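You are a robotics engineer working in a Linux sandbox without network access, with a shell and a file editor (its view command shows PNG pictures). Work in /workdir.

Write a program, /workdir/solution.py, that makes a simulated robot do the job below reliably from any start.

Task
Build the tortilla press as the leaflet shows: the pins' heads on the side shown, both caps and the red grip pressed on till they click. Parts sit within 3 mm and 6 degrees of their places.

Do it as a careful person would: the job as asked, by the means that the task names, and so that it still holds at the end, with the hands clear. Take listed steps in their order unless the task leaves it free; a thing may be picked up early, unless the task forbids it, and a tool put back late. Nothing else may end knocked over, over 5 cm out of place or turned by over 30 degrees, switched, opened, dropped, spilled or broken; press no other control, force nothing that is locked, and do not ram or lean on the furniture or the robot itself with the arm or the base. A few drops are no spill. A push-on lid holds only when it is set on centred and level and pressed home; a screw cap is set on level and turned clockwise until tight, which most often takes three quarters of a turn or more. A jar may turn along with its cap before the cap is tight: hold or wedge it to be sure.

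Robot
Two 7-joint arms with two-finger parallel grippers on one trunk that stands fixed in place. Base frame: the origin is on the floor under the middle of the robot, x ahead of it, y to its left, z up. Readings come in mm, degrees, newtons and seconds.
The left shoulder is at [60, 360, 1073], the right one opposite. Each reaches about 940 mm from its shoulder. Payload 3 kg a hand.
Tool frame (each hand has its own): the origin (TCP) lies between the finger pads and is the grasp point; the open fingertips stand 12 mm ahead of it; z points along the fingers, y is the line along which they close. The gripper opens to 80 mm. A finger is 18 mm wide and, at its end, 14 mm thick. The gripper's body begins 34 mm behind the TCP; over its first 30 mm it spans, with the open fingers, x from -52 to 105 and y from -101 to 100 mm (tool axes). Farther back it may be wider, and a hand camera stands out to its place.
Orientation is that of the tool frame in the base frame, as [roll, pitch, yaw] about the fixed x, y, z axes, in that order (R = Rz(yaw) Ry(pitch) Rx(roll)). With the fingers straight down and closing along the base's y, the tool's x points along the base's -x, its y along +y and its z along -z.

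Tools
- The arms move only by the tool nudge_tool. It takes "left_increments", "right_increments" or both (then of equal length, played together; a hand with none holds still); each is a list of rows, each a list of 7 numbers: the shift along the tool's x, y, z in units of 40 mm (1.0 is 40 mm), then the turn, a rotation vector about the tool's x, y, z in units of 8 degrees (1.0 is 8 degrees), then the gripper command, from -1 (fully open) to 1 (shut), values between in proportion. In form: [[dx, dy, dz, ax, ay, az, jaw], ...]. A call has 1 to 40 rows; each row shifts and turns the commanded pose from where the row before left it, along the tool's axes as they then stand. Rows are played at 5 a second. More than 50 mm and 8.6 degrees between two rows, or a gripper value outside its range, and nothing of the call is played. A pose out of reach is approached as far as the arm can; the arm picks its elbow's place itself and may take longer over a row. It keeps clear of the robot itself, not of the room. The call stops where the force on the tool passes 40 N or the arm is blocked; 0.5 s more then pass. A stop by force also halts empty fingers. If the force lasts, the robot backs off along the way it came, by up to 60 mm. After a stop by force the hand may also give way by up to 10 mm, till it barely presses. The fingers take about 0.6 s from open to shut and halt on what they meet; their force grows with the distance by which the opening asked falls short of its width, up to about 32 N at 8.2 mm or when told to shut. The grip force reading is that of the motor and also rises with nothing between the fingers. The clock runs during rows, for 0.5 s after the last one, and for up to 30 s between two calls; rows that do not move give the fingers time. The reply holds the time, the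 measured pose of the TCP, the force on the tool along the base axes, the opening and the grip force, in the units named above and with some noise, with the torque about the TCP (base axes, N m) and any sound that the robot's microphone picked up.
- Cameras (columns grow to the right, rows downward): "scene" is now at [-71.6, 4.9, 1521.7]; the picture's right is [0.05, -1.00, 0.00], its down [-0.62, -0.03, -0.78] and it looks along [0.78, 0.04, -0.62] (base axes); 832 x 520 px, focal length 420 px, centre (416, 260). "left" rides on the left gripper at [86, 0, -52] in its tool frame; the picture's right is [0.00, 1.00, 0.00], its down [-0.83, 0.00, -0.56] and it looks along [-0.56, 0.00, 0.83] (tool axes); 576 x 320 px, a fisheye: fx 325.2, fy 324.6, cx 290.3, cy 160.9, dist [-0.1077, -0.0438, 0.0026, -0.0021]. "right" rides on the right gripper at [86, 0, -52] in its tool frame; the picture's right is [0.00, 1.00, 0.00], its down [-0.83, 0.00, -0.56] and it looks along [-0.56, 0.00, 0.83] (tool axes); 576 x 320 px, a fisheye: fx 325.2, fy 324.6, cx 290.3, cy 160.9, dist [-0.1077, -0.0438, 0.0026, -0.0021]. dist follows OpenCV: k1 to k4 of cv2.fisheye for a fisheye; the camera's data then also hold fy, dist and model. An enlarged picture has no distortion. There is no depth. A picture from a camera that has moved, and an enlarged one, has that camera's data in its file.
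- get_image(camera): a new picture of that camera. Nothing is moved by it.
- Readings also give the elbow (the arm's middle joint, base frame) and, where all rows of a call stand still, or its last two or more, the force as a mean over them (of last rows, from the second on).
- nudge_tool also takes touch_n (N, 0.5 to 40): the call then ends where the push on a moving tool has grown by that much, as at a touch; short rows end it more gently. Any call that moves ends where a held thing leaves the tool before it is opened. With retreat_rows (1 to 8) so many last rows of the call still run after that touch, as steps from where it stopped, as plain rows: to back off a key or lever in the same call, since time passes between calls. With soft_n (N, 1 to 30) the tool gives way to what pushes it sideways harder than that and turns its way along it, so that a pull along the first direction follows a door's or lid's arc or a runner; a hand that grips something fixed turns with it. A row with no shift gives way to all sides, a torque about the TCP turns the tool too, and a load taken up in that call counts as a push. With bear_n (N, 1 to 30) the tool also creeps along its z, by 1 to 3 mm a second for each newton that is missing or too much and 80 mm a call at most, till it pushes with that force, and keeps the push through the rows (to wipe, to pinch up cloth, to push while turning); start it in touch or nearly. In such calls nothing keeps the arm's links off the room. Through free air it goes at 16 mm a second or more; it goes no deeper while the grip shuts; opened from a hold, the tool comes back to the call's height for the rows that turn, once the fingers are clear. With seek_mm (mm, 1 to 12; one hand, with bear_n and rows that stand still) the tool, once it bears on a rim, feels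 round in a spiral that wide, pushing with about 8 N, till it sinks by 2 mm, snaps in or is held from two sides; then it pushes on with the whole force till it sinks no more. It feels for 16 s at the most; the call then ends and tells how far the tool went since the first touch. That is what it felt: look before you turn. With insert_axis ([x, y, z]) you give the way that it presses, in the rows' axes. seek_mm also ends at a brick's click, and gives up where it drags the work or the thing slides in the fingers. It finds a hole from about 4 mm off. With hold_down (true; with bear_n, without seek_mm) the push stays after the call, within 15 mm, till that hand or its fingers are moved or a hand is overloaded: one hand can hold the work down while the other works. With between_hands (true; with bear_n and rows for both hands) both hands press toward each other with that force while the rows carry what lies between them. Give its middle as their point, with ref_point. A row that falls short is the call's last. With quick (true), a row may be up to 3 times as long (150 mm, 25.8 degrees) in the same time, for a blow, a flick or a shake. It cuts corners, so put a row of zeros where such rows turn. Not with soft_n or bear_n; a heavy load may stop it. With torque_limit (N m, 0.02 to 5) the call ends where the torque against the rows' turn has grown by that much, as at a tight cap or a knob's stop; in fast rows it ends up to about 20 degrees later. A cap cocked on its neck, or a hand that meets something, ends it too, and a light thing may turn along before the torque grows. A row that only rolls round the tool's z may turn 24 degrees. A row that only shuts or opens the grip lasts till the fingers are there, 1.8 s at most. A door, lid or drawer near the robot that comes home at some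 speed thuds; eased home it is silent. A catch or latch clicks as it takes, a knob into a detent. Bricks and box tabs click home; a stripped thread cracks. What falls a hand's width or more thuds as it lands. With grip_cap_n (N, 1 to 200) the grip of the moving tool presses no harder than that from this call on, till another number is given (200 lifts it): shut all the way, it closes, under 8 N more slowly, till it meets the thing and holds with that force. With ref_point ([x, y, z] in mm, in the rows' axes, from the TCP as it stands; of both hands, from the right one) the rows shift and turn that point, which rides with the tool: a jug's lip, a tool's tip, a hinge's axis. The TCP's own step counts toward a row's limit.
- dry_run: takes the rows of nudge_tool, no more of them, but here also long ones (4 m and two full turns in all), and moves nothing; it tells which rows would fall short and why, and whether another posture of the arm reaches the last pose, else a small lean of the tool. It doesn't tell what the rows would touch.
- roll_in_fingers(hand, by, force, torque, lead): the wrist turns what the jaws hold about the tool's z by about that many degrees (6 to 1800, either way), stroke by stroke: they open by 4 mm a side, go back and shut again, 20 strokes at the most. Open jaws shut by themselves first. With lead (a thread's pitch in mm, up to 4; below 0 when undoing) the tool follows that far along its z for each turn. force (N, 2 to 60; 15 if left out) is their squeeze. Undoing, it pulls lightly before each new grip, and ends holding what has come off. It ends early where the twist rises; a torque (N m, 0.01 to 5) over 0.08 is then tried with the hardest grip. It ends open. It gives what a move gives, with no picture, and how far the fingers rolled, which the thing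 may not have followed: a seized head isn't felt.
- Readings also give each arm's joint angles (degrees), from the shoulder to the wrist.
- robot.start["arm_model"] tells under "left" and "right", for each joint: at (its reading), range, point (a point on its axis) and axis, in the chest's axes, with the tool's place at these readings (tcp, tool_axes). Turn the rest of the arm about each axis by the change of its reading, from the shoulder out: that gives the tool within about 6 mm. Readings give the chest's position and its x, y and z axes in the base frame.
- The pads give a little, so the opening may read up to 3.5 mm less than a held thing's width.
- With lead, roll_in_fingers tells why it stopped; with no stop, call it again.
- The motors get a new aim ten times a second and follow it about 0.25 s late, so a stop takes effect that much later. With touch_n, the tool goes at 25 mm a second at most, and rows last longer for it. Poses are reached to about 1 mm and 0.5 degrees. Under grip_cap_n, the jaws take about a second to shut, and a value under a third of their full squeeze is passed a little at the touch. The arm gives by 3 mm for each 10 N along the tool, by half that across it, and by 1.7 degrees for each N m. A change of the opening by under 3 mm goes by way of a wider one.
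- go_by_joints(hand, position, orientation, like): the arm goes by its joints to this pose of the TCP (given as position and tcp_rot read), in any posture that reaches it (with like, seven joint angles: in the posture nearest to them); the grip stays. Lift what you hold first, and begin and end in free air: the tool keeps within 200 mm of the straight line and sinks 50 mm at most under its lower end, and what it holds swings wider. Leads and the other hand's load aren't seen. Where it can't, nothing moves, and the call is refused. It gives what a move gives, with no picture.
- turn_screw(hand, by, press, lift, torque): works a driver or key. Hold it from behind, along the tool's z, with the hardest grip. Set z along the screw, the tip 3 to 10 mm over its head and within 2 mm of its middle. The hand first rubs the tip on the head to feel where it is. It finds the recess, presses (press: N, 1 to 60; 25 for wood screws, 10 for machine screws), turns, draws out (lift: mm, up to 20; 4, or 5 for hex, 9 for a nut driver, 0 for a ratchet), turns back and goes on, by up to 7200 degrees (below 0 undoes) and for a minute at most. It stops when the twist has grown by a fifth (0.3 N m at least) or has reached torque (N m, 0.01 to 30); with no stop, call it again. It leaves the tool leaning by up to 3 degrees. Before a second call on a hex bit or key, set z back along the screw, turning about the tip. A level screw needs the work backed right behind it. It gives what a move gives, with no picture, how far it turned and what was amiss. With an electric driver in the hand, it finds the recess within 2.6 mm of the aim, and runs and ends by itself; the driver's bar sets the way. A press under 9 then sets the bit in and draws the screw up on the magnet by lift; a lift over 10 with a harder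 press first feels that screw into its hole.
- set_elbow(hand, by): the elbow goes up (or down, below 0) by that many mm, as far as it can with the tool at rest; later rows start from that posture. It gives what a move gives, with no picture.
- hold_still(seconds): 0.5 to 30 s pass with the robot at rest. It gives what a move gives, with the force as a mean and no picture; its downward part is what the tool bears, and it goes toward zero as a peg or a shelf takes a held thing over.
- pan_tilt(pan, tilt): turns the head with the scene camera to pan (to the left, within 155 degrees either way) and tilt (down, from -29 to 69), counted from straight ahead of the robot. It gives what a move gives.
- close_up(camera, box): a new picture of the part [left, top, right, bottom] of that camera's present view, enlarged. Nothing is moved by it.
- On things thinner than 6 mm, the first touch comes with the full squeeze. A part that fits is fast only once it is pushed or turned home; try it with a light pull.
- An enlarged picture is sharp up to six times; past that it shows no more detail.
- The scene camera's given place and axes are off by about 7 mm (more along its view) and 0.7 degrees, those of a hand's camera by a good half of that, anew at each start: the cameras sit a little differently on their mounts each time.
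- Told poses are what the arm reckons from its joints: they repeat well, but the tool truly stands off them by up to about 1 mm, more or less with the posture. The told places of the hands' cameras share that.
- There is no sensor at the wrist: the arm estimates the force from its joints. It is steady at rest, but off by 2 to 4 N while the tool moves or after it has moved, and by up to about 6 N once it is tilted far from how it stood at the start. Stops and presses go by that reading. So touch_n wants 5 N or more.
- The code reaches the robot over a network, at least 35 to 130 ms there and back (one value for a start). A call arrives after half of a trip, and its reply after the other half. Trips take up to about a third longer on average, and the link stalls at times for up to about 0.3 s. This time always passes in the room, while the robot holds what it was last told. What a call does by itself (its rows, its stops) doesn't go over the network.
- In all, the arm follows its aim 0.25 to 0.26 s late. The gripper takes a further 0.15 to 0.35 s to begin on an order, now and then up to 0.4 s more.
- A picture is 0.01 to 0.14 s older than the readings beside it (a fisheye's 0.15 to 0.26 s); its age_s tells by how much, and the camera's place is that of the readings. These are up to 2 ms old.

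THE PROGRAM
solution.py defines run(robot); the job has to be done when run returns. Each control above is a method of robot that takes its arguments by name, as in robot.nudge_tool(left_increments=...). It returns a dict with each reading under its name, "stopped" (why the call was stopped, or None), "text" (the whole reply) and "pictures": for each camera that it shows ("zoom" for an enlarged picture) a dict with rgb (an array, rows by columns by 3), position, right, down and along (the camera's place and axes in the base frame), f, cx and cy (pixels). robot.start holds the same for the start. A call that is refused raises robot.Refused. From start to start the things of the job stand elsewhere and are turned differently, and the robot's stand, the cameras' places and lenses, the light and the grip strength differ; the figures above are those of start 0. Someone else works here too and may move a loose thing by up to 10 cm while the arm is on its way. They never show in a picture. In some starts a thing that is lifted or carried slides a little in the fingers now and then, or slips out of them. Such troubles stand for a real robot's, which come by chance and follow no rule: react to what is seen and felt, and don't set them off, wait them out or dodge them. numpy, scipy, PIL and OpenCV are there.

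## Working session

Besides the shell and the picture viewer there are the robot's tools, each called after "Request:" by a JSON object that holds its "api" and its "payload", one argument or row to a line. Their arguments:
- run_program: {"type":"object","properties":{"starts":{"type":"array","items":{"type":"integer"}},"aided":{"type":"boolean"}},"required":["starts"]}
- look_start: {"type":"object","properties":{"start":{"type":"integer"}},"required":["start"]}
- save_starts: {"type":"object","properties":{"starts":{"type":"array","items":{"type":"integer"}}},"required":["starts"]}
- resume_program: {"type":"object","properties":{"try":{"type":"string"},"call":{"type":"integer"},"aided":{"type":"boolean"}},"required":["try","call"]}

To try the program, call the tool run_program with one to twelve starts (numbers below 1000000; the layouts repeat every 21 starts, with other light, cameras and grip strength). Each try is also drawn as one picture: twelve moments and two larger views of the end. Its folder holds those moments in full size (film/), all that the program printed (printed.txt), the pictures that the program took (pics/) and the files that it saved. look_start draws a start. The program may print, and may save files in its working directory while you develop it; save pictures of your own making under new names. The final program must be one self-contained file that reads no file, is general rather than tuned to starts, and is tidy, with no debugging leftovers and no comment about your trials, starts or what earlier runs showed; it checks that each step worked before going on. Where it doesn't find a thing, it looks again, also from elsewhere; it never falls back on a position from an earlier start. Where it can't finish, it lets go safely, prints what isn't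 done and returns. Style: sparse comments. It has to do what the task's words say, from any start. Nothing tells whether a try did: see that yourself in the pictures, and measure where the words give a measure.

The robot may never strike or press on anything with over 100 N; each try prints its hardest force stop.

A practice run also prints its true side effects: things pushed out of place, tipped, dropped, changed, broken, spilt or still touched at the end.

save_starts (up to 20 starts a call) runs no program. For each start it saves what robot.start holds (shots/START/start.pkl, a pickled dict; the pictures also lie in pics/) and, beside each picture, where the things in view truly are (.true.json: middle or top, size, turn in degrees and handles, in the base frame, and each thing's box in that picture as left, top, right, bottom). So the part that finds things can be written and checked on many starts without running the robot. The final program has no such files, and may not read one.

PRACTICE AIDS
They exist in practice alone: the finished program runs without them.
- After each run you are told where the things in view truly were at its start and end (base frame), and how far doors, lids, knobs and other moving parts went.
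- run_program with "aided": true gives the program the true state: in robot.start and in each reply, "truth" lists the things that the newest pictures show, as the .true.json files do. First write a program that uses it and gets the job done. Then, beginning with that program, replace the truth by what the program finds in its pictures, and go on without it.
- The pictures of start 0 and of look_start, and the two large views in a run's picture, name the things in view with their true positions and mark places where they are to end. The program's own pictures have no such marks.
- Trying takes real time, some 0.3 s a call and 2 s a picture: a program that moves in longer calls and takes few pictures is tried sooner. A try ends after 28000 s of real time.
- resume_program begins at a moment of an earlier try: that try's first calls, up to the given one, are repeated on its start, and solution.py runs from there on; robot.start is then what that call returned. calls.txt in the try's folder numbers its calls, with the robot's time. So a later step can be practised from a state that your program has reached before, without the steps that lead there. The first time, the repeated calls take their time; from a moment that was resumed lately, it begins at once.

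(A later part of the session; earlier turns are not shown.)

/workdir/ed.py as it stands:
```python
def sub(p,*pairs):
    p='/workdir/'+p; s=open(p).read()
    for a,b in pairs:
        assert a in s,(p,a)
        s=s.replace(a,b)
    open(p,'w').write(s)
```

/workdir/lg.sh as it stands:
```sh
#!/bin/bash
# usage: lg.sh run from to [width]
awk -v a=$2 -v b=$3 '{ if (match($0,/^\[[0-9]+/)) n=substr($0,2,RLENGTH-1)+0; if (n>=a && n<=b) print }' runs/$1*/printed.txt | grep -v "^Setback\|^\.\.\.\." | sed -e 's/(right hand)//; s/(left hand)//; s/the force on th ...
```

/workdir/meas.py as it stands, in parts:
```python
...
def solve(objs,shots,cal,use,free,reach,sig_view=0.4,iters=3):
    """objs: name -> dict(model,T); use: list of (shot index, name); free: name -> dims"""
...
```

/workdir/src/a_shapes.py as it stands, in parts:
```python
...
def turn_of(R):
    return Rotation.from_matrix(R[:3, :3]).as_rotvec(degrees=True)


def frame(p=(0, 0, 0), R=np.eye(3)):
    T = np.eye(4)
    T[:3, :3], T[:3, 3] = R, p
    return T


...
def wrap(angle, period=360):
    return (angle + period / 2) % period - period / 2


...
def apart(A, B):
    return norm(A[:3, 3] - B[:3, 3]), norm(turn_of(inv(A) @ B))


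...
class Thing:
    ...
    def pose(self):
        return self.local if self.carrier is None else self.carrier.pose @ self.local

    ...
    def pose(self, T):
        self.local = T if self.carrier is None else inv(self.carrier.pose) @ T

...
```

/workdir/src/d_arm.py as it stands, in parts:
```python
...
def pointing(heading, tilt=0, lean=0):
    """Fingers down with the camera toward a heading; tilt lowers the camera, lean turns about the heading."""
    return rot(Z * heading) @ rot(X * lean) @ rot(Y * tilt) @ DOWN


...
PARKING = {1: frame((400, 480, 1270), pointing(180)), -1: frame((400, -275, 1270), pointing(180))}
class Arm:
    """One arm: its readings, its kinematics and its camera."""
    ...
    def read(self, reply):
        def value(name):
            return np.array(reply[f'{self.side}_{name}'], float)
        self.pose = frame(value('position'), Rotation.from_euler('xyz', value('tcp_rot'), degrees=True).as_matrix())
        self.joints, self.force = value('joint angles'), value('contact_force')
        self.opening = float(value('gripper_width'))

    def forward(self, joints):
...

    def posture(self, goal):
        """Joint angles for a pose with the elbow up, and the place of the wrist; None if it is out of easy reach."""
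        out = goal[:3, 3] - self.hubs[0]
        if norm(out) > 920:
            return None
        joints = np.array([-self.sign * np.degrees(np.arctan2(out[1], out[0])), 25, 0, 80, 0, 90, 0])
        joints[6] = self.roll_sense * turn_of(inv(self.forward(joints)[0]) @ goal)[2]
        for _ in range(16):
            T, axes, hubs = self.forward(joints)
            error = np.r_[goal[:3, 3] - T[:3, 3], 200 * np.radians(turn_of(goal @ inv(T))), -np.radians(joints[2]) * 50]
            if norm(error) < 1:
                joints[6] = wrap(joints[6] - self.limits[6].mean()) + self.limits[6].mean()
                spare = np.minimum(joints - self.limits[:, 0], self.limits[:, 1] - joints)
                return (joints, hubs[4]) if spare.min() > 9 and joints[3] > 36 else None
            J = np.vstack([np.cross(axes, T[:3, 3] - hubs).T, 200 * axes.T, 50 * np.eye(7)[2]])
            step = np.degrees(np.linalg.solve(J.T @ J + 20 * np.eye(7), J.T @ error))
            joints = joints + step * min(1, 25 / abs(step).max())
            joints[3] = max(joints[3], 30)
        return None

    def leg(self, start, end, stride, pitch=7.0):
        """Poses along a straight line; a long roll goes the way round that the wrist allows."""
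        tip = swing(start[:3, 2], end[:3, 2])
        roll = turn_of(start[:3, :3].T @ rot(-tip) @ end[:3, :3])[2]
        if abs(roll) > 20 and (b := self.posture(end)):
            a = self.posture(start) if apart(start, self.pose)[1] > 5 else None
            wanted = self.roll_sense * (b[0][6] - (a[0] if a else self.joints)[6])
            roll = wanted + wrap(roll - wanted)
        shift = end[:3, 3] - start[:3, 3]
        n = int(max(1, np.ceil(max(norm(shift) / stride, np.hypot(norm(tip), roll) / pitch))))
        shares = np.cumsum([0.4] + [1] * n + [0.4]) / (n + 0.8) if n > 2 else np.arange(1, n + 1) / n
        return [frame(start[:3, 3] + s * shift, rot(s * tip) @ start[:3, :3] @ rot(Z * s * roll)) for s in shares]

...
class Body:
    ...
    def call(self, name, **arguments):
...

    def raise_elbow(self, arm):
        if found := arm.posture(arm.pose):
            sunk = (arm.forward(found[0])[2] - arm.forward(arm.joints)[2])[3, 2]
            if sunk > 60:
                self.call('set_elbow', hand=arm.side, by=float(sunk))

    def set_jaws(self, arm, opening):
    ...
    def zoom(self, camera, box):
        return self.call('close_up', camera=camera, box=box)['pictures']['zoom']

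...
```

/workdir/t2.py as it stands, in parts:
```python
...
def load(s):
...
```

```bash
cd /workdir; python3 - <<'E'
import json,glob
from PIL import Image
for f in sorted(glob.glob('runs/016_start13/pics/*zoom.json'))[:60]:
    j=json.load(open(f)); print(f[-13:-10],Image.open(f[:-4]+'png').size,round(j['f']),round(j['cx']),round(j['cy']),j.get('box',''),end=' | ')
print(j)
E
./lg.sh 016_start13 9 75 150 | grep -v "^\[[0-9]* [0-9]*s\] \(leaflet\|block\|grip\|rest\|cap\|pin\) \["; cat vf.py
```

```text
003 (576, 576) 297 289 290  | 004 (576, 576) 297 289 290  | 006 (832, 520) 1185 1199 312  | 007 (832, 520) 1185 465 269  | 008 (832, 520) 1185 -269 226  | 011 (576, 576) 134 288 288  | 014 (576, 576) 153 328 328  | 026 (576, 576) 245 294 290  | 030 (576, 576) 381 282 290  | 032 (576, 576) 209 289 290  | 043 (576, 576) 134 288 288  | 044 (832, 520) 1645 204 302  | 051 (576, 576) 134 288 288  | 052 (832, 520) 1645 204 302  | 061 (576, 576) 134 288 288  | 062 (832, 520) 1645 204 302  | 071 (576, 576) 134 288 288  | 072 (832, 520) 1645 204 302  | 084 (576, 576) 134 288 288  | 085 (832, 520) 1652 205 303  | 093 (576, 576) 134 288 288  | 094 (832, 520) 1645 204 302  | 105 (576, 576) 134 288 288  | 117 (832, 520) 1185 1199 358  | 118 (832, 520) 1185 465 321  | 119 (832, 520) 1185 -269 281  | 121 (576, 576) 246 289 290  | 125 (576, 576) 384 282 290  | 127 (576, 576) 205 275 291  | 136 (576, 576) 134 288 288  | 137 (832, 520) 1645 204 302  | 146 (576, 576) 134 288 288  | 147 (832, 520) 1652 205 303  | 152 (576, 576) 134 288 288  | 153 (832, 520) 1652 205 303  | 162 (576, 576) 134 288 288  | 163 (832, 520) 1645 204 302  | 174 (576, 576) 134 288 288  | 175 (832, 520) 1652 205 303  | 179 (576, 576) 134 288 288  | 180 (832, 520) 1688 200 297  | 190 (576, 576) 134 288 288  | 191 (832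, 520) 1645 204 302  | 198 (576, 576) 134 288 288  | 208 (832, 520) 1185 1199 358  | 209 (832, 520) 1185 465 321  | 210 (832, 520) 1185 -269 281  | 212 (576, 576) 246 289 290  | 215 (576, 576) 376 286 290  | 217 (576, 576) 208 282 290  | 227 (576, 576) 134 288 288  | 228 (832, 520) 1652 205 303  | 235 (576, 576) 134 288 288  | 236 (832, 520) 1636 207 302  | 244 (576, 576) 134 288 288  | 245 (832, 520) 1645 204 302  | 252 (576, 576) 134 288 288  | 253 (832, 520) 1636 207 302  | 261 (576, 576) 134 288 288  | 262 (832, 520) 1652 205 303  | {'position': [-70.4, 11.6, 1525.6], 'right': [0.1231, -0.9924, 0.0], 'down': [-0.5827, -0.0722, -0.8094], 'along': [0.8033, 0.0996, -0.5872], 'f': 1651.5, 'cx': 205.0, 'cy': 302.6, 'age_s': 0.106}
[9 12s] inspect right base 25 3
[10 12s] match base 0.75 [ -1.3 -18.9 -0.7] [-0.1 0.2 -0.9]
[10 12s] -> [821.5 -22.1 914.3] -6.1 err [-0.4 -0.1 -0.7] yaw -0 tilt 0
[10 12s] top 914.3 front 600.0 right -506.0
[10 12s] base [821.5 -22.1 914.3] -6 err [-0.4 -0.1 -0.7] yaw -0 tilt 0
[10 12s] plate [760.8 236.9 916. ] -96 err [-4.1 -1.2 1. ] yaw 0 tilt 0
[10 12s] lever [ 797.2 -172.4 926.1] -3 err [-0.8 -0.4 0.1] yaw 0 tilt 90
[10 12s] STEP plate cpu 7
[10 12s] slide_base 3.552713678800501e-15 -22.138442255482133
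[11 18s] inspect right base 10
[12 18s] match base 0.75 [-0.3 -0. 0.2] [-0.1 0.1 -0. ]
[12 18s] -> [821.2 -22.2 914.5] -6.1 err [-0.7 0. -0.5] yaw -0 tilt 0
[14 23s] nudge 12 t8 r [712.8 -10.4 979.3] F[-0.5 0. 2. ] w80.0 
[17 30s] nudge 12 r [626. -23.4 979.2] F[ 9. -1. 2.8] w66.0 
[17 30s] let_go right
[19 34s] locate_base 25
[20 37s] inspect right base 25 0.7
[21 37s] match base 0.76 [-1.1 -1.8 0.6] [-0.2 -0.3 -0.3]
[21 37s] -> [734.2 -25.6 915.2] -0.5 err [-3.2 -0.4 0.2] yaw 0 tilt 0
[21 37s] pick left plate
[23 48s] inspect left plate 14
[24 48s] match plate 0.89 [ 4.3 0.7 -0.2] [ 0.1 -0.4 0. ]
[24 48s] -> [765.1 237.6 915.8] -95.7 err [ 0. -0.5 0.8] yaw 0 tilt 0
[25 52s] inspect left plate 5
[26 52s] match plate 0.90 [-0.2 -0.1 0.3] [ 0.1 -0.1 -0.1]
[26 52s] -> [764.9 237.5 916.1] -95.8 err [-0.2 -0.6 1.1] yaw 0 tilt 0
[29 58s] nudge 11 t8 l [763.7 230.1 950.2] F[-1.4 0.2 1. ] w48.1 
[32 63s] holds plate w 32.0 [ 7.3 0.1 33.9] joints [ 19. 35.6 -11.1 82.4 7. 62.8 -89.2]
[32 63s] slide_in left plate 1.5 -2.5
[33 71s] sight left plate
[35 71s] fit sight base [35] 0.71 moved [ 0. -3.8 0.2] [-0. 0.1 0. ]
[35 71s] fit look_in_hand plate [34, 35] 0.75 moved [-0. -0.2 -0. ] [ 0.3 0.1 -0.2]
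[35 71s] fit look_in_hand plate [34, 35] 0.75 moved [-0. -0.2 -0. ] [ 0.3 0.1 -0.2]
[35 71s] fit look_in_hand plate [34, 35] 0.49 moved [-1.6 -0.2 -3.5] [ 0.5 -3.5 -0.1]
[35 71s] in base [ 0.1 -0.3 94.8] r[-0.8 0.2 0.2] err [-0.2 -0.8 0.5] yaw -0 tilt 1 | base err [-3.2 -0.4 0.2] yaw 0 tilt 0
[38 80s] nudge 40 t8 l [ 723.3 -24.2 1028.7] F[-0.8 -0.3 -3.9] w32.0 stopped in row 31 : TOUCHc
[40 84s] sight left plate
[42 84s] fit sight base [42] 0.69 moved [ 0.2 -3.8 0.2] [-0. 0.1 0.1]
[42 84s] fit look_in_hand plate [41, 42] 0.75 moved [-0. -0. -0.1] [ 0. -0. 0.]
[42 84s] fit look_in_hand plate [41, 42] 0.75 moved [-0. -0. -0.1] [ 0. -0. 0.]
[42 84s] fit look_in_hand plate [41, 42] 0.63 moved [-1.4 0. -1.8] [ 0. -4.1 -0. ]
[42 84s] in base [-0.8 -0.3 94.4] r[-0.3 -0.1 0.2] err [-0.3 -0.1 1. ] yaw -0 tilt 1 | base err [-3.2 -0.4 0.2] yaw 0 tilt 0
[46 95s] nudge 40 t8 l [ 723.2 -24.9 1028.8] F[-0.4 0.1 -5.1] w32.0 stopped in row 31 : TOUCHc
[48 99s] sight left plate
[50 99s] fit sight base [50] 0.69 moved [ 0.1 -3.7 0.2] [-0. 0.1 0.1]
[50 99s] fit look_in_hand plate [49, 50] 0.74 moved [ 0.1 -0. 0.1] [-0.1 0.2 0. ]
[50 99s] fit look_in_hand plate [49, 50] 0.74 moved [ 0.1 -0. 0.1] [-0.1 0.2 0. ]
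[50 99s] fit look_in_hand plate [49, 50] 0.66 moved [-1.6 0. -1.7] [-0. -4.2 -0.1]
[50 99s] in base [ 0.2 0.3 94. ] r[ 0.1 -0.2 0.3] err [-0.3 -0.7 0.7] yaw -0 tilt 1 | base err [-3.2 -0.4 0.2] yaw 0 tilt 0
[54 109s] nudge 40 t8 l [ 723.9 -23.8 1028.2] F[ 1.6 0.1 -3.7] w32.0 stopped in row 30 : TOUCHc
[56 113s] sight left plate
[58 113s] fit sight base [58] 0.71 moved [ 0. -3.8 0.2] [-0. 0.1 0.1]
[58 113s] fit look_in_hand plate [57, 58] 0.74 moved [-0. 0.1 -0.1] [ 0. -0.1 0. ]
[58 113s] fit look_in_hand plate [57, 58] 0.74 moved [-0. 0.1 -0.1] [ 0. -0.1 0. ]
[58 113s] fit look_in_hand plate [57, 58] 0.51 moved [-1.7 0.2 -3.3] [-0.1 -4. 0.1]
[58 113s] in base [-0.1 -0.2 94.4] r[-0.2 -0.1 -0.3] err [-0.6 -0.1 1.1] yaw 0 tilt 1 | base err [-3.2 -0.4 0.2] yaw 0 tilt 0
[65 127s] nudge 40 t8 l [ 723.3 -26.2 1028.7] F[ 2.3 -0.5 -3.6] w32.0 stopped in row 32 : TOUCHc
[67 131s] sight left plate
[69 131s] fit sight base [69] 0.71 moved [-0. -3.8 0.2] [-0. 0. 0.1]
[69 131s] fit look_in_hand plate [68, 69] 0.71 moved [ 0. 0.1 -0.1] [ 0.1 -0.1 0. ]
[69 131s] fit look_in_hand plate [68, 69] 0.71 moved [ 0. 0.1 -0.1] [ 0.1 -0.1 0. ]
[69 131s] fit look_in_hand plate [68, 69] 0.60 moved [-1.5 0.1 -1.7] [ 0.1 -4.3 0.1]
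[69 131s] in base [-0.8 -0.1 93.3] r[ 0.1 -0.2 0.2] err [-0.3 -1. 0.9] yaw -0 tilt 0 | base err [-3.2 -0.4 0.2] yaw 0 tilt 0
[72 141s] nudge 40 t8 l [ 725.2 -25.1 1026.7] F[-1.5 -0.4 -6.1] w32.0 stopped in row 32 : TOUCHc
[74 145s] sight left plate
import sys,pickle,glob
exec(''.join(open(f).read() for f in sorted(glob.glob('/workdir/src/[a-h]_*.py'))))
np.set_printoptions(precision=2, suppress=True, linewidth=200)
def shp(n,lo=None): return HAND if n=='hand' else KNUCKLE if n=='knuckle' else finger_shape(2*(-lo[1]-27)) if n=='fingers' else SHAPES[n]
def load_shot(run,d):
    p=[picfile(run,d['n'])]
    s=Shot(cv2.imread(p[0])[...,::-1].copy(),d['f'],d['centre'],d['pose'],d['grey'],[(shp(a,lo),b) for a,lo,b in d['screen']]); s.n=d['n']; return s
def picfile(run,n):
    calls=[int(l.split()[0]) for l in open(run+'/calls.txt') if 'close_up' in l]; files=sorted(glob.glob(run+'/pics/*_zoom.png'),key=lambda f:int(f.split('/')[-1].split('_')[0]))
    return dict(zip(calls[::-1],files[::-1]))[n]
def draw(im,shot,shape,T,cover,col=None):
    p,n,w=shot.edges(shape,T,cover,500)
    if len(p):
        for q,a in zip(shot.project(apply(T,p)),w): cv2.circle(im,tuple(np.round(q*8).astype(int)),7,col or ((0,255,0) if a==1 else (0,160,255)),-1,cv2.LINE_AA,3)
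def sheet(ims,name='pics/a.png',cols=3,h=520):
    ims=[cv2.resize(i,(int(i.shape[1]*h/i.shape[0]),h),interpolation=cv2.INTER_AREA) for i in ims]
    rows=[np.hstack(ims[k:k+cols]) for k in range(0,len(ims),cols)]; W=max(r.shape[1] for r in rows)
    cv2.imwrite(name,np.vstack([np.pad(r,((0,0),(0,W-r.shape[1]),(0,0))) for r in rows])[...,::-1])
def fits(run): return pickle.load(open(f'{run}/fits.pkl','rb'))
if __name__=='__main__':
    run=glob.glob(f'runs/{sys.argv[1]}*')[0]; F=fits(run); ims=[]
    for n in map(int,sys.argv[2:]):
        best={}
        for f in F:
            for d in f['shots']:
                if d['n']==n and (f['kind'] not in best or f['support']>best[f['kind']][0]['support']): best[f['kind']]=f,d
        im=None
        for k,(f,d) in best.items():
            s=load_shot(run,d); im=s.rgb.copy() if im is None else im
            if k!='fingers': draw(im,s,SHAPES[k],f['U'],[(shp(a),b) for a,b in f['cover']])
        if im is None: im=cv2.imread(picfile(run,n))[...,::-1].copy()
        cv2.putText(im,str(n),(5,25),0,.8,(255,255,0),2); ims.append(im)
    sheet(ims,cols=3 if len(ims)!=4 else 2,h=520 if len(ims)>2 else 700)
```

```bash
cd /workdir; python3 vf.py 016_start13 21 10 34 35
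```

```text
(no output)
```

View /workdir/pics/a.png

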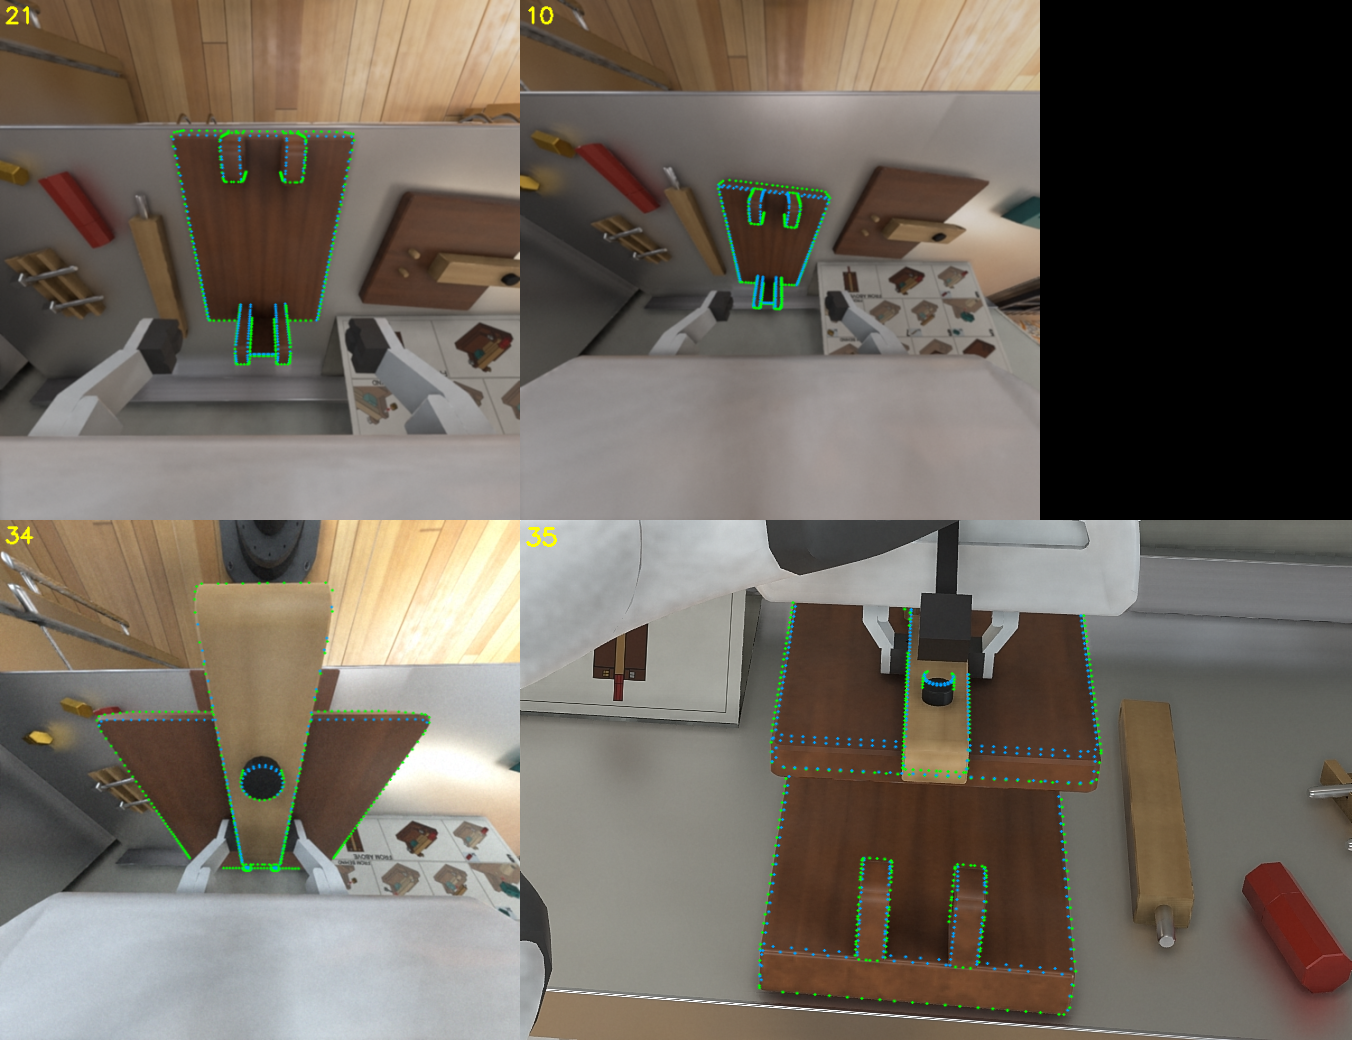

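```bash
cd /workdir; grep -n "STEP\|SETBACK" runs/016_start13/printed.txt | cut -c1-120 | head -30; grep "lever" runs/016_start13/printed.txt | sed 's/  */ /g' | cut -c1-150 | sed -n 3,45p
```

```text
21:[10 12s] STEP plate cpu 7
85:[83 161s] SETBACK the plate does not go in
114:[99 194s] STEP plate cpu 13
173:[165 316s] SETBACK the plate does not go in
201:[180 347s] STEP plate cpu 20
254:[244 469s] SETBACK the plate does not go in
282:[259 500s] STEP plate cpu 26
334:[312 610s] STEP low pin cpu 30
377:[347 684s] STEP low cap cpu 31
431:[397 792s] STEP block cpu 34
466:[422 840s] STEP lever cpu 36
529:[466 906s] SETBACK the lever is held badly
571:[481 938s] STEP lever cpu 42
572:[481 938s] SETBACK there is no way to bring the lever to its place
605:[488 950s] STEP lever cpu 45
606:[488 950s] SETBACK there is no way to bring the lever to its place
639:[495 963s] STEP lever cpu 48
640:[495 963s] SETBACK there is no way to bring the lever to its place
673:[502 975s] STEP lever cpu 51
674:[502 975s] SETBACK there is no way to bring the lever to its place
707:[509 988s] STEP lever cpu 55
708:[509 988s] SETBACK there is no way to bring the lever to its place
[178 342s] lever [ 797.2 -172.4 926.1] -3 err [-0.8 -0.4 0.1] yaw 0 tilt 90
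[257 494s] lever [ 797.2 -172.4 926.1] -3 err [-0.8 -0.4 0.1] yaw 0 tilt 90
[422 840s] STEP lever cpu 36
[422 840s] pick right lever
[424 849s] inspect right lever 14
[425 849s] match lever 0.88 [-0.9 -0.6 0.4] [-0. 0. -0.1]
[426 852s] inspect right lever 5
[427 852s] match lever 0.88 [ 0.6 0.3 -0.6] [-0. 0.2 0. ]
[434 865s] holds lever w 31.7 [30.1 0.1 10.6] joints [ 9.5 56.6 8.8 47.7 -7.6 76. 18.7]
[434 865s] slide_in right lever 1.5 -2.5
[435 872s] sight right lever
[437 872s] fit look_in_hand lever [436, 437] 0.82 moved [ 0.2 -0.4 -0.3] [ 1.7 -0.1 -0. ]
[437 872s] fit look_in_hand lever [436, 437] 0.83 moved [ 2.5 -0.4 0.9] [ 1.8 -0.2 -0. ]
[437 872s] fit look_in_hand lever [436, 437] 0.76 moved [-2.1 -0.4 -0.5] [ 1.9 -1.3 -0. ]
[440 876s] sight right lever
[442 876s] fit look_in_hand lever [441, 442] 0.74 moved [ 2.8 0.4 -0.6] [-1.6 0.1 0.1]
[442 876s] fit look_in_hand lever [441, 442] 0.67 moved [-1.5 0.4 0.7] [-1.4 0.3 0.1]
[442 876s] fit look_in_hand lever [441, 442] 0.76 moved [-1.9 0.4 1.3] [-1.7 2.8 0.1]
[444 878s] sight right lever
[446 878s] fit look_in_hand lever [445, 446] 0.80 moved [-0.1 0. -0.1] [-0.1 -0. -0. ]
[446 878s] fit look_in_hand lever [445, 446] 0.80 moved [ 1.1 0. -0.1] [-0.2 -0.1 -0. ]
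[446 878s] fit look_in_hand lever [445, 446] 0.74 moved [-1.5 0. -0.5] [ 0.1 -2.6 -0. ]
[450 889s] sight right lever
[452 889s] fit look_in_hand lever [451, 452] 0.77 moved [-0.3 -0.2 0.9] [ 0.5 -0.9 0. ]
[452 889s] fit look_in_hand lever [451, 452] 0.77 moved [-2.7 -0.1 -0.3] [ 0.6 -0.8 0. ]
[452 889s] fit look_in_hand lever [451, 452] 0.71 moved [-2.9 -0.2 -0.5] [ 0.8 -2. -0. ]
[453 891s] sight right lever
[455 891s] fit look_in_hand lever [454, 455] 0.78 moved [ 0.4 0.1 -0.2] [-0.2 -0.2 -0.1]
[455 891s] fit look_in_hand lever [454, 455] 0.73 moved [-1.9 0. 1. ] [-0. -0.3 -0.1]
[455 891s] fit look_in_hand lever [454, 455] 0.68 moved [0.1 0. 1.9] [-0. 4.4 -0. ]
[461 904s] sight right lever
[463 904s] fit look_in_hand lever [462, 463] 0.82 moved [-1.2 -0.2 0.8] [ 1. -1. 0.1]
[463 904s] fit look_in_hand lever [462, 463] 0.76 moved [-2.5 -0.2 0.7] [ 1.1 -0.8 0.1]
[463 904s] fit look_in_hand lever [462, 463] 0.71 moved [ 0.3 -0.2 1.7] [1.2 2.8 0.2]
[464 906s] sight right lever
[466 906s] fit look_in_hand lever [465, 466] 0.77 moved [ 1.2 0.3 -0.3] [-1.2 0. -0. ]
[466 906s] fit look_in_hand lever [465, 466] 0.73 moved [0.5 0.3 0.8] [-1.1 -0. -0. ]
[466 906s] fit look_in_hand lever [465, 466] 0.63 moved [2.1 0.1 1.8] [-0.9 2.1 0.3]
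[466 906s] SETBACK the lever is held badly
Setback: the lever is held badly.
[468 909s] fit look_in_hand lever [468] 0.81 moved [ 0. -0.1 0.5] [-0. 0.1 -0.1]
[468 909s] fit look_in_hand lever [468] 0.81 moved [ 0. -0.1 0.5] [ 0. 0.1 -0.1]
[468 909s] fit look_in_hand lever [468] 0.72 moved [-0.7 -0.3 0.5] [ 0.8 -3.5 0.1]
```

```bash
cd /workdir; python3 vf.py 016_start13 436 437 441 427
```

```text
(no output)
```

View /workdir/pics/a.png

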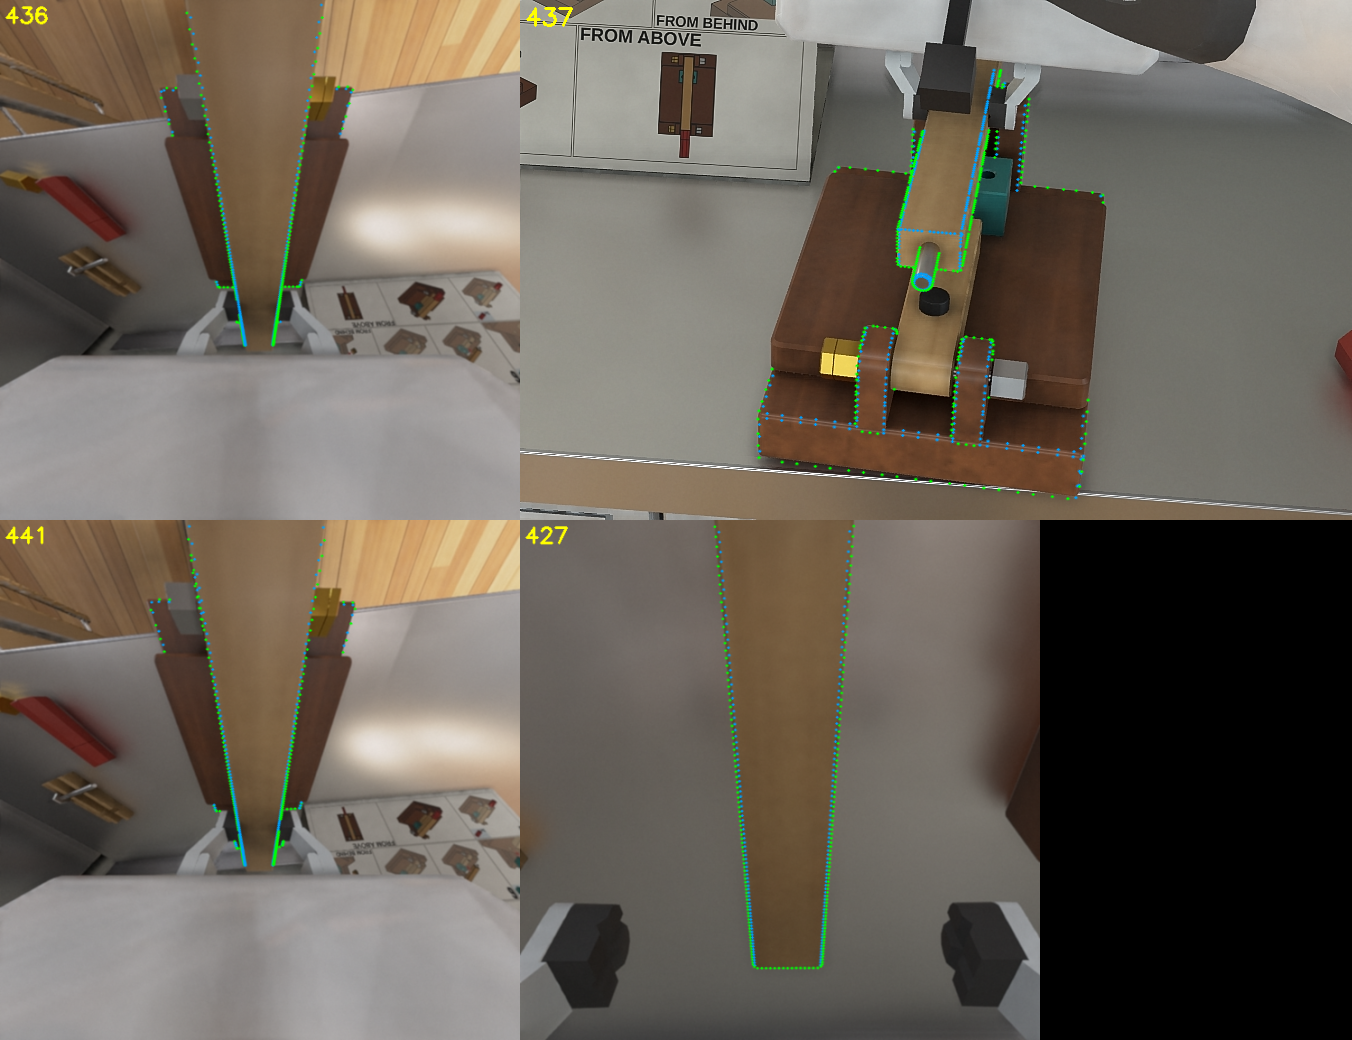

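```bash
cd /workdir; python3 - <<'E'
import cv2,numpy as np
a=cv2.imread('runs/016_start12/film/06_108s.png'); b=cv2.imread('runs/016_start12/film/00_0s.png'); c=cv2.imread('runs/016_start12/pics/005_scene.png')
print(a.shape,c.shape)
h=480
r=[cv2.resize(i,(int(i.shape[1]*h/i.shape[0]),h)) for i in (a,c)]
cv2.imwrite('pics/a.png',np.hstack(r))
E
grep -o "forearm[^\"]\{0,200\}" runs/016_start12/printed.txt | head -3; grep -n "hardest" runs/016_start12/printed.txt | head
```

```text
(400, 640, 3) (520, 832, 3)
forearm leant on something, up to 28 N
forearm leant on something, up to 18 N
forearm on someth the right forearm leant on something, up to 43 N
115:[60 128s]   nudge 18  r [ 723.6 -183.1 1088.8] F[1.9 1.  0.2] w80.0 stopped in row 14 (right hand): the arm was blocked (forearm on someth the right forearm leant on something, up to 76 N hardest press of base, trunk or arm so far: 76 N
119:[61 131s]   nudge 14  r [ 399.6 -275.4 1270. ] F[ 1.8  1.7 -0.1] w80.0  hardest press of base, trunk or arm so far: 76 N
135:[66 136s]   nudge 14  l [ 578.1  172.1 1124.1] F[ 1.  -0.7 -0.3] w78.1  hardest press of base, trunk or arm so far: 76 N
145:[68 140s]   nudge 14  l [ 399.4  480.8 1268.9] F[-0.5 -1.2 -0.8] w78.1  hardest press of base, trunk or arm so far: 76 N
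146:[69 144s]   nudge 18  r [ 716.4 -191.  1082.5] F[ 1.9 -0.7 -0.8] w80.0 stopped in row 14 (right hand): the arm was blocked (forearm on someth the right forearm leant on something, up to 39 N hardest press of base, trunk or arm so far: 76 N
150:[70 147s]   nudge 14  r [ 399.7 -274.8 1269.9] F[1.1 2.3 0.4] w80.0  hardest press of base, trunk or arm so far: 76 N
166:[75 152s]   nudge 14  l [ 578.7  171.6 1124.3] F[-0.4  0.6 -0.9] w78.1  hardest press of base, trunk or arm so far: 76 N
176:[77 156s]   nudge 14  l [ 398.8  480.1 1269.6] F[ 0.1 -0.9 -0.5] w78.1  hardest press of base, trunk or arm so far: 76 N
177:[78 160s]   nudge 18  r [ 717.4 -187.8 1084. ] F[1.  1.2 0.8] w80.0 stopped in row 14 (right hand): the arm was blocked (forearm on someth the right forearm leant on something, up to 65 N hardest press of base, trunk or arm so far: 76 N
181:[79 163s]   nudge 14  r [ 400.  -274.7 1270.1] F[-0.1  1.   0. ] w80.0  hardest press of base, trunk or arm so far: 76 N
```

View /workdir/pics/a.png

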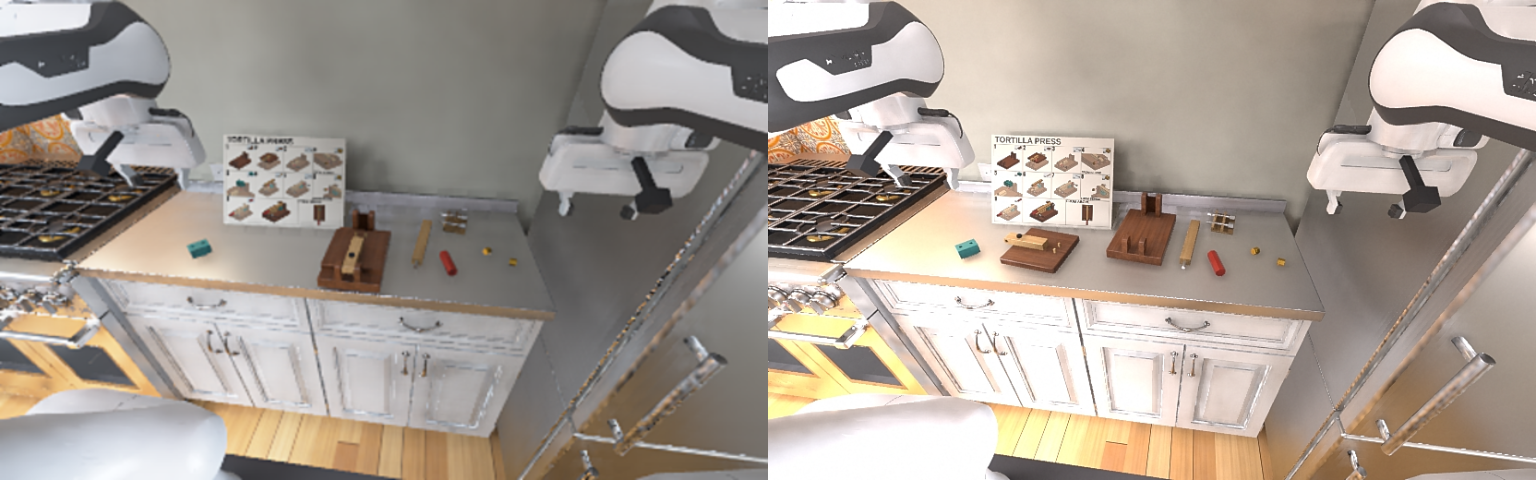

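```bash
cd /workdir; rm -f hook.py; printf '\n\n' > dev.cfg; rm -rf src_v2; cp -r src src_v2; cat > e1.py <<'E'
from ed import sub
s=open('src/d_arm.py').read()
a=s.index('    def posture(self, goal):'); b=s.index('    def leg(self')
s=s[:a]+'''    def correction(self, joints, goal, swivel=None):
        """The least change of the joints toward a pose, and how far off it is; swivel is for the third joint."""
        T, axes, hubs = self.forward(joints)
        pull, twist = (0, 0) if swivel is None else (50, np.radians(swivel - joints[2]))
        error = np.r_[goal[:3, 3] - T[:3, 3], 200 * np.radians(turn_of(goal @ inv(T))), pull * twist]
        J = np.vstack([np.cross(axes, T[:3, 3] - hubs).T, 200 * axes.T, pull * np.eye(7)[2]])
        step = np.degrees(np.linalg.solve(J.T @ J + 20 * np.eye(7), J.T @ error))
        return step * min(1, 25 / (abs(step).max() + 1e-9)), norm(error)

    def spare(self, joints):
        return np.minimum(joints - self.limits[:, 0], self.limits[:, 1] - joints).min()

    def posture(self, goal, inward=0):
        """Joint angles for a pose, with the elbow up or swung inward by some degrees; None if it is out of reach."""
        out = goal[:3, 3] - self.hubs[0]
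        if norm(out) > 920:
            return None
        joints = np.array([-self.sign * np.degrees(np.arctan2(out[1], out[0])), 25, 0, 80, 0, 90, 0])
        joints[6] = self.roll_sense * turn_of(inv(self.forward(joints)[0]) @ goal)[2]
        for _ in range(16):
            step, error = self.correction(joints, goal, -inward)
            if error < 1:
                joints[6] = wrap(joints[6] - self.limits[6].mean()) + self.limits[6].mean()
                return joints if self.spare(joints) > 9 and joints[3] > 36 else None
            joints = joints + step
            joints[3] = max(joints[3], 30)
        return None

    def track(self, joints, path):
        """The postures that the arm takes along a path."""
        postures = []
        for T in path:
            for _ in range(3):
                joints = joints + self.correction(joints, T)[0]
            postures.append(joints)
        return postures

    def links(self, joints):
        """Balls round the elbow and the forearm."""
        _, axes, hubs = self.forward(joints)
        along = hubs[4] + np.outer(np.linspace(0, 1, 6), axes[4] * (axes[4] @ (hubs[3] - hubs[4])))
        return np.c_[np.vstack([along, hubs[3] + 55 * axes[3], hubs[3] - 55 * axes[3]]), np.full(8, 60)]

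'''+s[b:]
open('src/d_arm.py','w').write(s)
sub('src/d_arm.py',
('''        if abs(roll) > 20 and (b := self.posture(end)):
            a = self.posture(start) if apart(start, self.pose)[1] > 5 else None
            wanted = self.roll_sense * (b[0][6] - (a[0] if a else self.joints)[6])
''','''        if abs(roll) > 20 and (b := self.posture(end)) is not None:
            a = self.posture(start) if apart(start, self.pose)[1] > 5 else None
            wanted = self.roll_sense * (b - (self.joints if a is None else a))[6]
'''),
('''    def raise_elbow(self, arm):
        if found := arm.posture(arm.pose):
            sunk = (arm.forward(found[0])[2] - arm.forward(arm.joints)[2])[3, 2]
            if sunk > 60:
                self.call('set_elbow', hand=arm.side, by=float(sunk))
''','''    def swing_elbow(self, arm, joints):
        """Takes another posture with the hand in the same pose."""
        turn = Rotation.from_matrix(arm.pose[:3, :3]).as_euler('xyz', degrees=True)
        self.call('go_by_joints', hand=arm.side, position=arm.pose[:3, 3].tolist(), orientation=turn.tolist(),
                  like=joints.tolist())
'''))
E
python3 e1.py; cat > ik3.py <<'E'
import pickle,glob,sys,numpy as np
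exec(''.join(open(f).read() for f in sorted(glob.glob('src/[a-d]_*.py'))))
np.set_printoptions(precision=0,suppress=True,linewidth=200)
st=pickle.load(open('shots/12/start.pkl','rb'))
L,R=[Arm(s,st) for s in('left','right')]
q=R.track(R.joints,R.leg(R.pose,PARKING[-1],20))[-1]; print(q)
for p,h,t in (((726,-198,1081),-120,10),((724,-183,1089),-120,10),((716,-191,1082),-120,10)):
    G=frame(p,pointing(h,t)); j=R.track(q,R.leg(PARKING[-1],G,20))[-1]; print(j); print(R.links(j)[:,:3].T)
for A,y in ((R,-190),(L,190)):
  for i in (0,15,30,45):
    j=A.posture(frame((800,y,1000),pointing(180,-12)),i); print(i,j,A.forward(j)[2][3],A.links(j)[-2:,:3].ravel())
E
python3 ik3.py
```

```text
[ 10. -36.   3. 123.   2.  93.  12.]
[ 14.  20.  -2.  92.   9.  62. -52.]
[[ 621.  551.  481.  412.  342.  272.  231.  253.]
 [-241. -255. -269. -283. -297. -312. -265. -373.]
 [1275. 1304. 1332. 1361. 1389. 1418. 1340. 1342.]]
[ 14.  20.  -1.  90.   9.  63. -50.]
[[ 620.  550.  480.  410.  340.  269.  229.  254.]
 [-228. -244. -260. -276. -293. -309. -262. -369.]
 [1283. 1310. 1337. 1364. 1391. 1418. 1341. 1341.]]
[ 14.  19.  -2.  94.   9.  61. -51.]
[[ 611.  542.  473.  403.  334.  265.  222.  246.]
 [-235. -250. -265. -280. -295. -311. -265. -372.]
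 [1276. 1306. 1335. 1364. 1393. 1422. 1346. 1347.]]Traceback (most recent call last):
  File "/workdir/ik3.py", line 11, in <module>
    j=A.posture(frame((800,y,1000),pointing(180,-12)),i); print(i,j,A.forward(j)[2][3],A.links(j)[-2:,:3].ravel())
                                                                    ~~~~~~~~~^^^
  File "<string>", line 737, in forward
TypeError: unsupported operand type(s) for -: 'NoneType' and 'float'
```

```bash
cd /workdir; sed -i 's/pointing(180,-12)/pointing(180,12)/' ik3.py; python3 ik3.py | tail -8
```

```text
0 [13. 36. -0. 81. -4. 52. 15.] [ 304. -302. 1282.] [ 291. -248. 1282.  317. -355. 1282.]
15 [ 25.  36. -15.  81.   8.  52.   9.] [ 297. -274. 1280.] [ 285. -221. 1272.  309. -327. 1288.]
30 [ 36.  39. -30.  80.  20.  54.   3.] [ 291. -244. 1272.] [ 281. -193. 1255.  302. -295. 1290.]
45 [ 46.  45. -45.  80.  33.  57.  -3.] [ 286. -213. 1257.] [ 278. -166. 1230.  294. -259. 1284.]
0 [13. 36. -0. 81. -4. 52. 15.] [ 304.  302. 1282.] [ 317.  355. 1282.  291.  248. 1282.]
15 [ 25.  36. -15.  81.   8.  52.   9.] [ 297.  274. 1280.] [ 309.  327. 1289.  286.  221. 1272.]
30 [ 36.  39. -30.  81.  20.  54.   3.] [ 291.  244. 1272.] [ 302.  295. 1290.  281.  193. 1255.]
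45 [ 46.  45. -45.  80.  33.  57.  -3.] [ 286.  212. 1257.] [ 294.  259. 1284.  278.  165. 1230.]
```

```bash
cd /workdir; grep "fit look_in_hand" runs/016_start13/printed.txt | awk '{print $5,$6,$7}' | uniq | tr '\n' ' '; python3 vf.py 016_start13 330 331 381 382 409 410
```

```text
plate [34, 35] plate [41, 42] plate [49, 50] plate [57, 58] plate [68, 69] plate [75, 76] plate [85] 0.90 plate [85] 0.68 plate [112, 113] plate [120, 121] plate [126, 127] plate [134, 135] plate [145, 146] plate [150, 151] plate [160, 161] plate [167] 0.92 plate [167] 0.70 plate [194, 195] plate [201, 202] plate [209, 210] plate [217, 218] plate [225, 226] plate [236, 237] plate [246] 0.89 plate [246] 0.57 plate [272, 273] plate [278, 279] plate [285, 286] plate [293, 294] plate [303, 304] pin [337, 338] pin [341, 342] cap [358] 0.95 cap [358] 0.75 cap [358] 0.76 cap [383, 384] cap [387, 388] block [411, 412] block [414, 415] lever [436, 437] lever [441, 442] lever [445, 446] lever [451, 452] lever [454, 455] lever [462, 463] lever [465, 466] lever [468] 0.81 lever [468] 0.72 Traceback (most recent call last):
  File "/workdir/vf.py", line 31, in <module>
    if im is None: im=cv2.imread(picfile(run,n))[...,::-1].copy()
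                                 ~~~~~~~^^^^^^^
  File "/workdir/vf.py", line 10, in picfile
    return dict(zip(calls[::-1],files[::-1]))[n]
           ~~~~~~~~~~~~~~~~~~~~~~~~~~~~~~~~~~^^^
KeyError: 330
```

```bash
cd /workdir; python3 vf.py 016_start13 341 387 414 342 388 358
```

```text
(no output)
```

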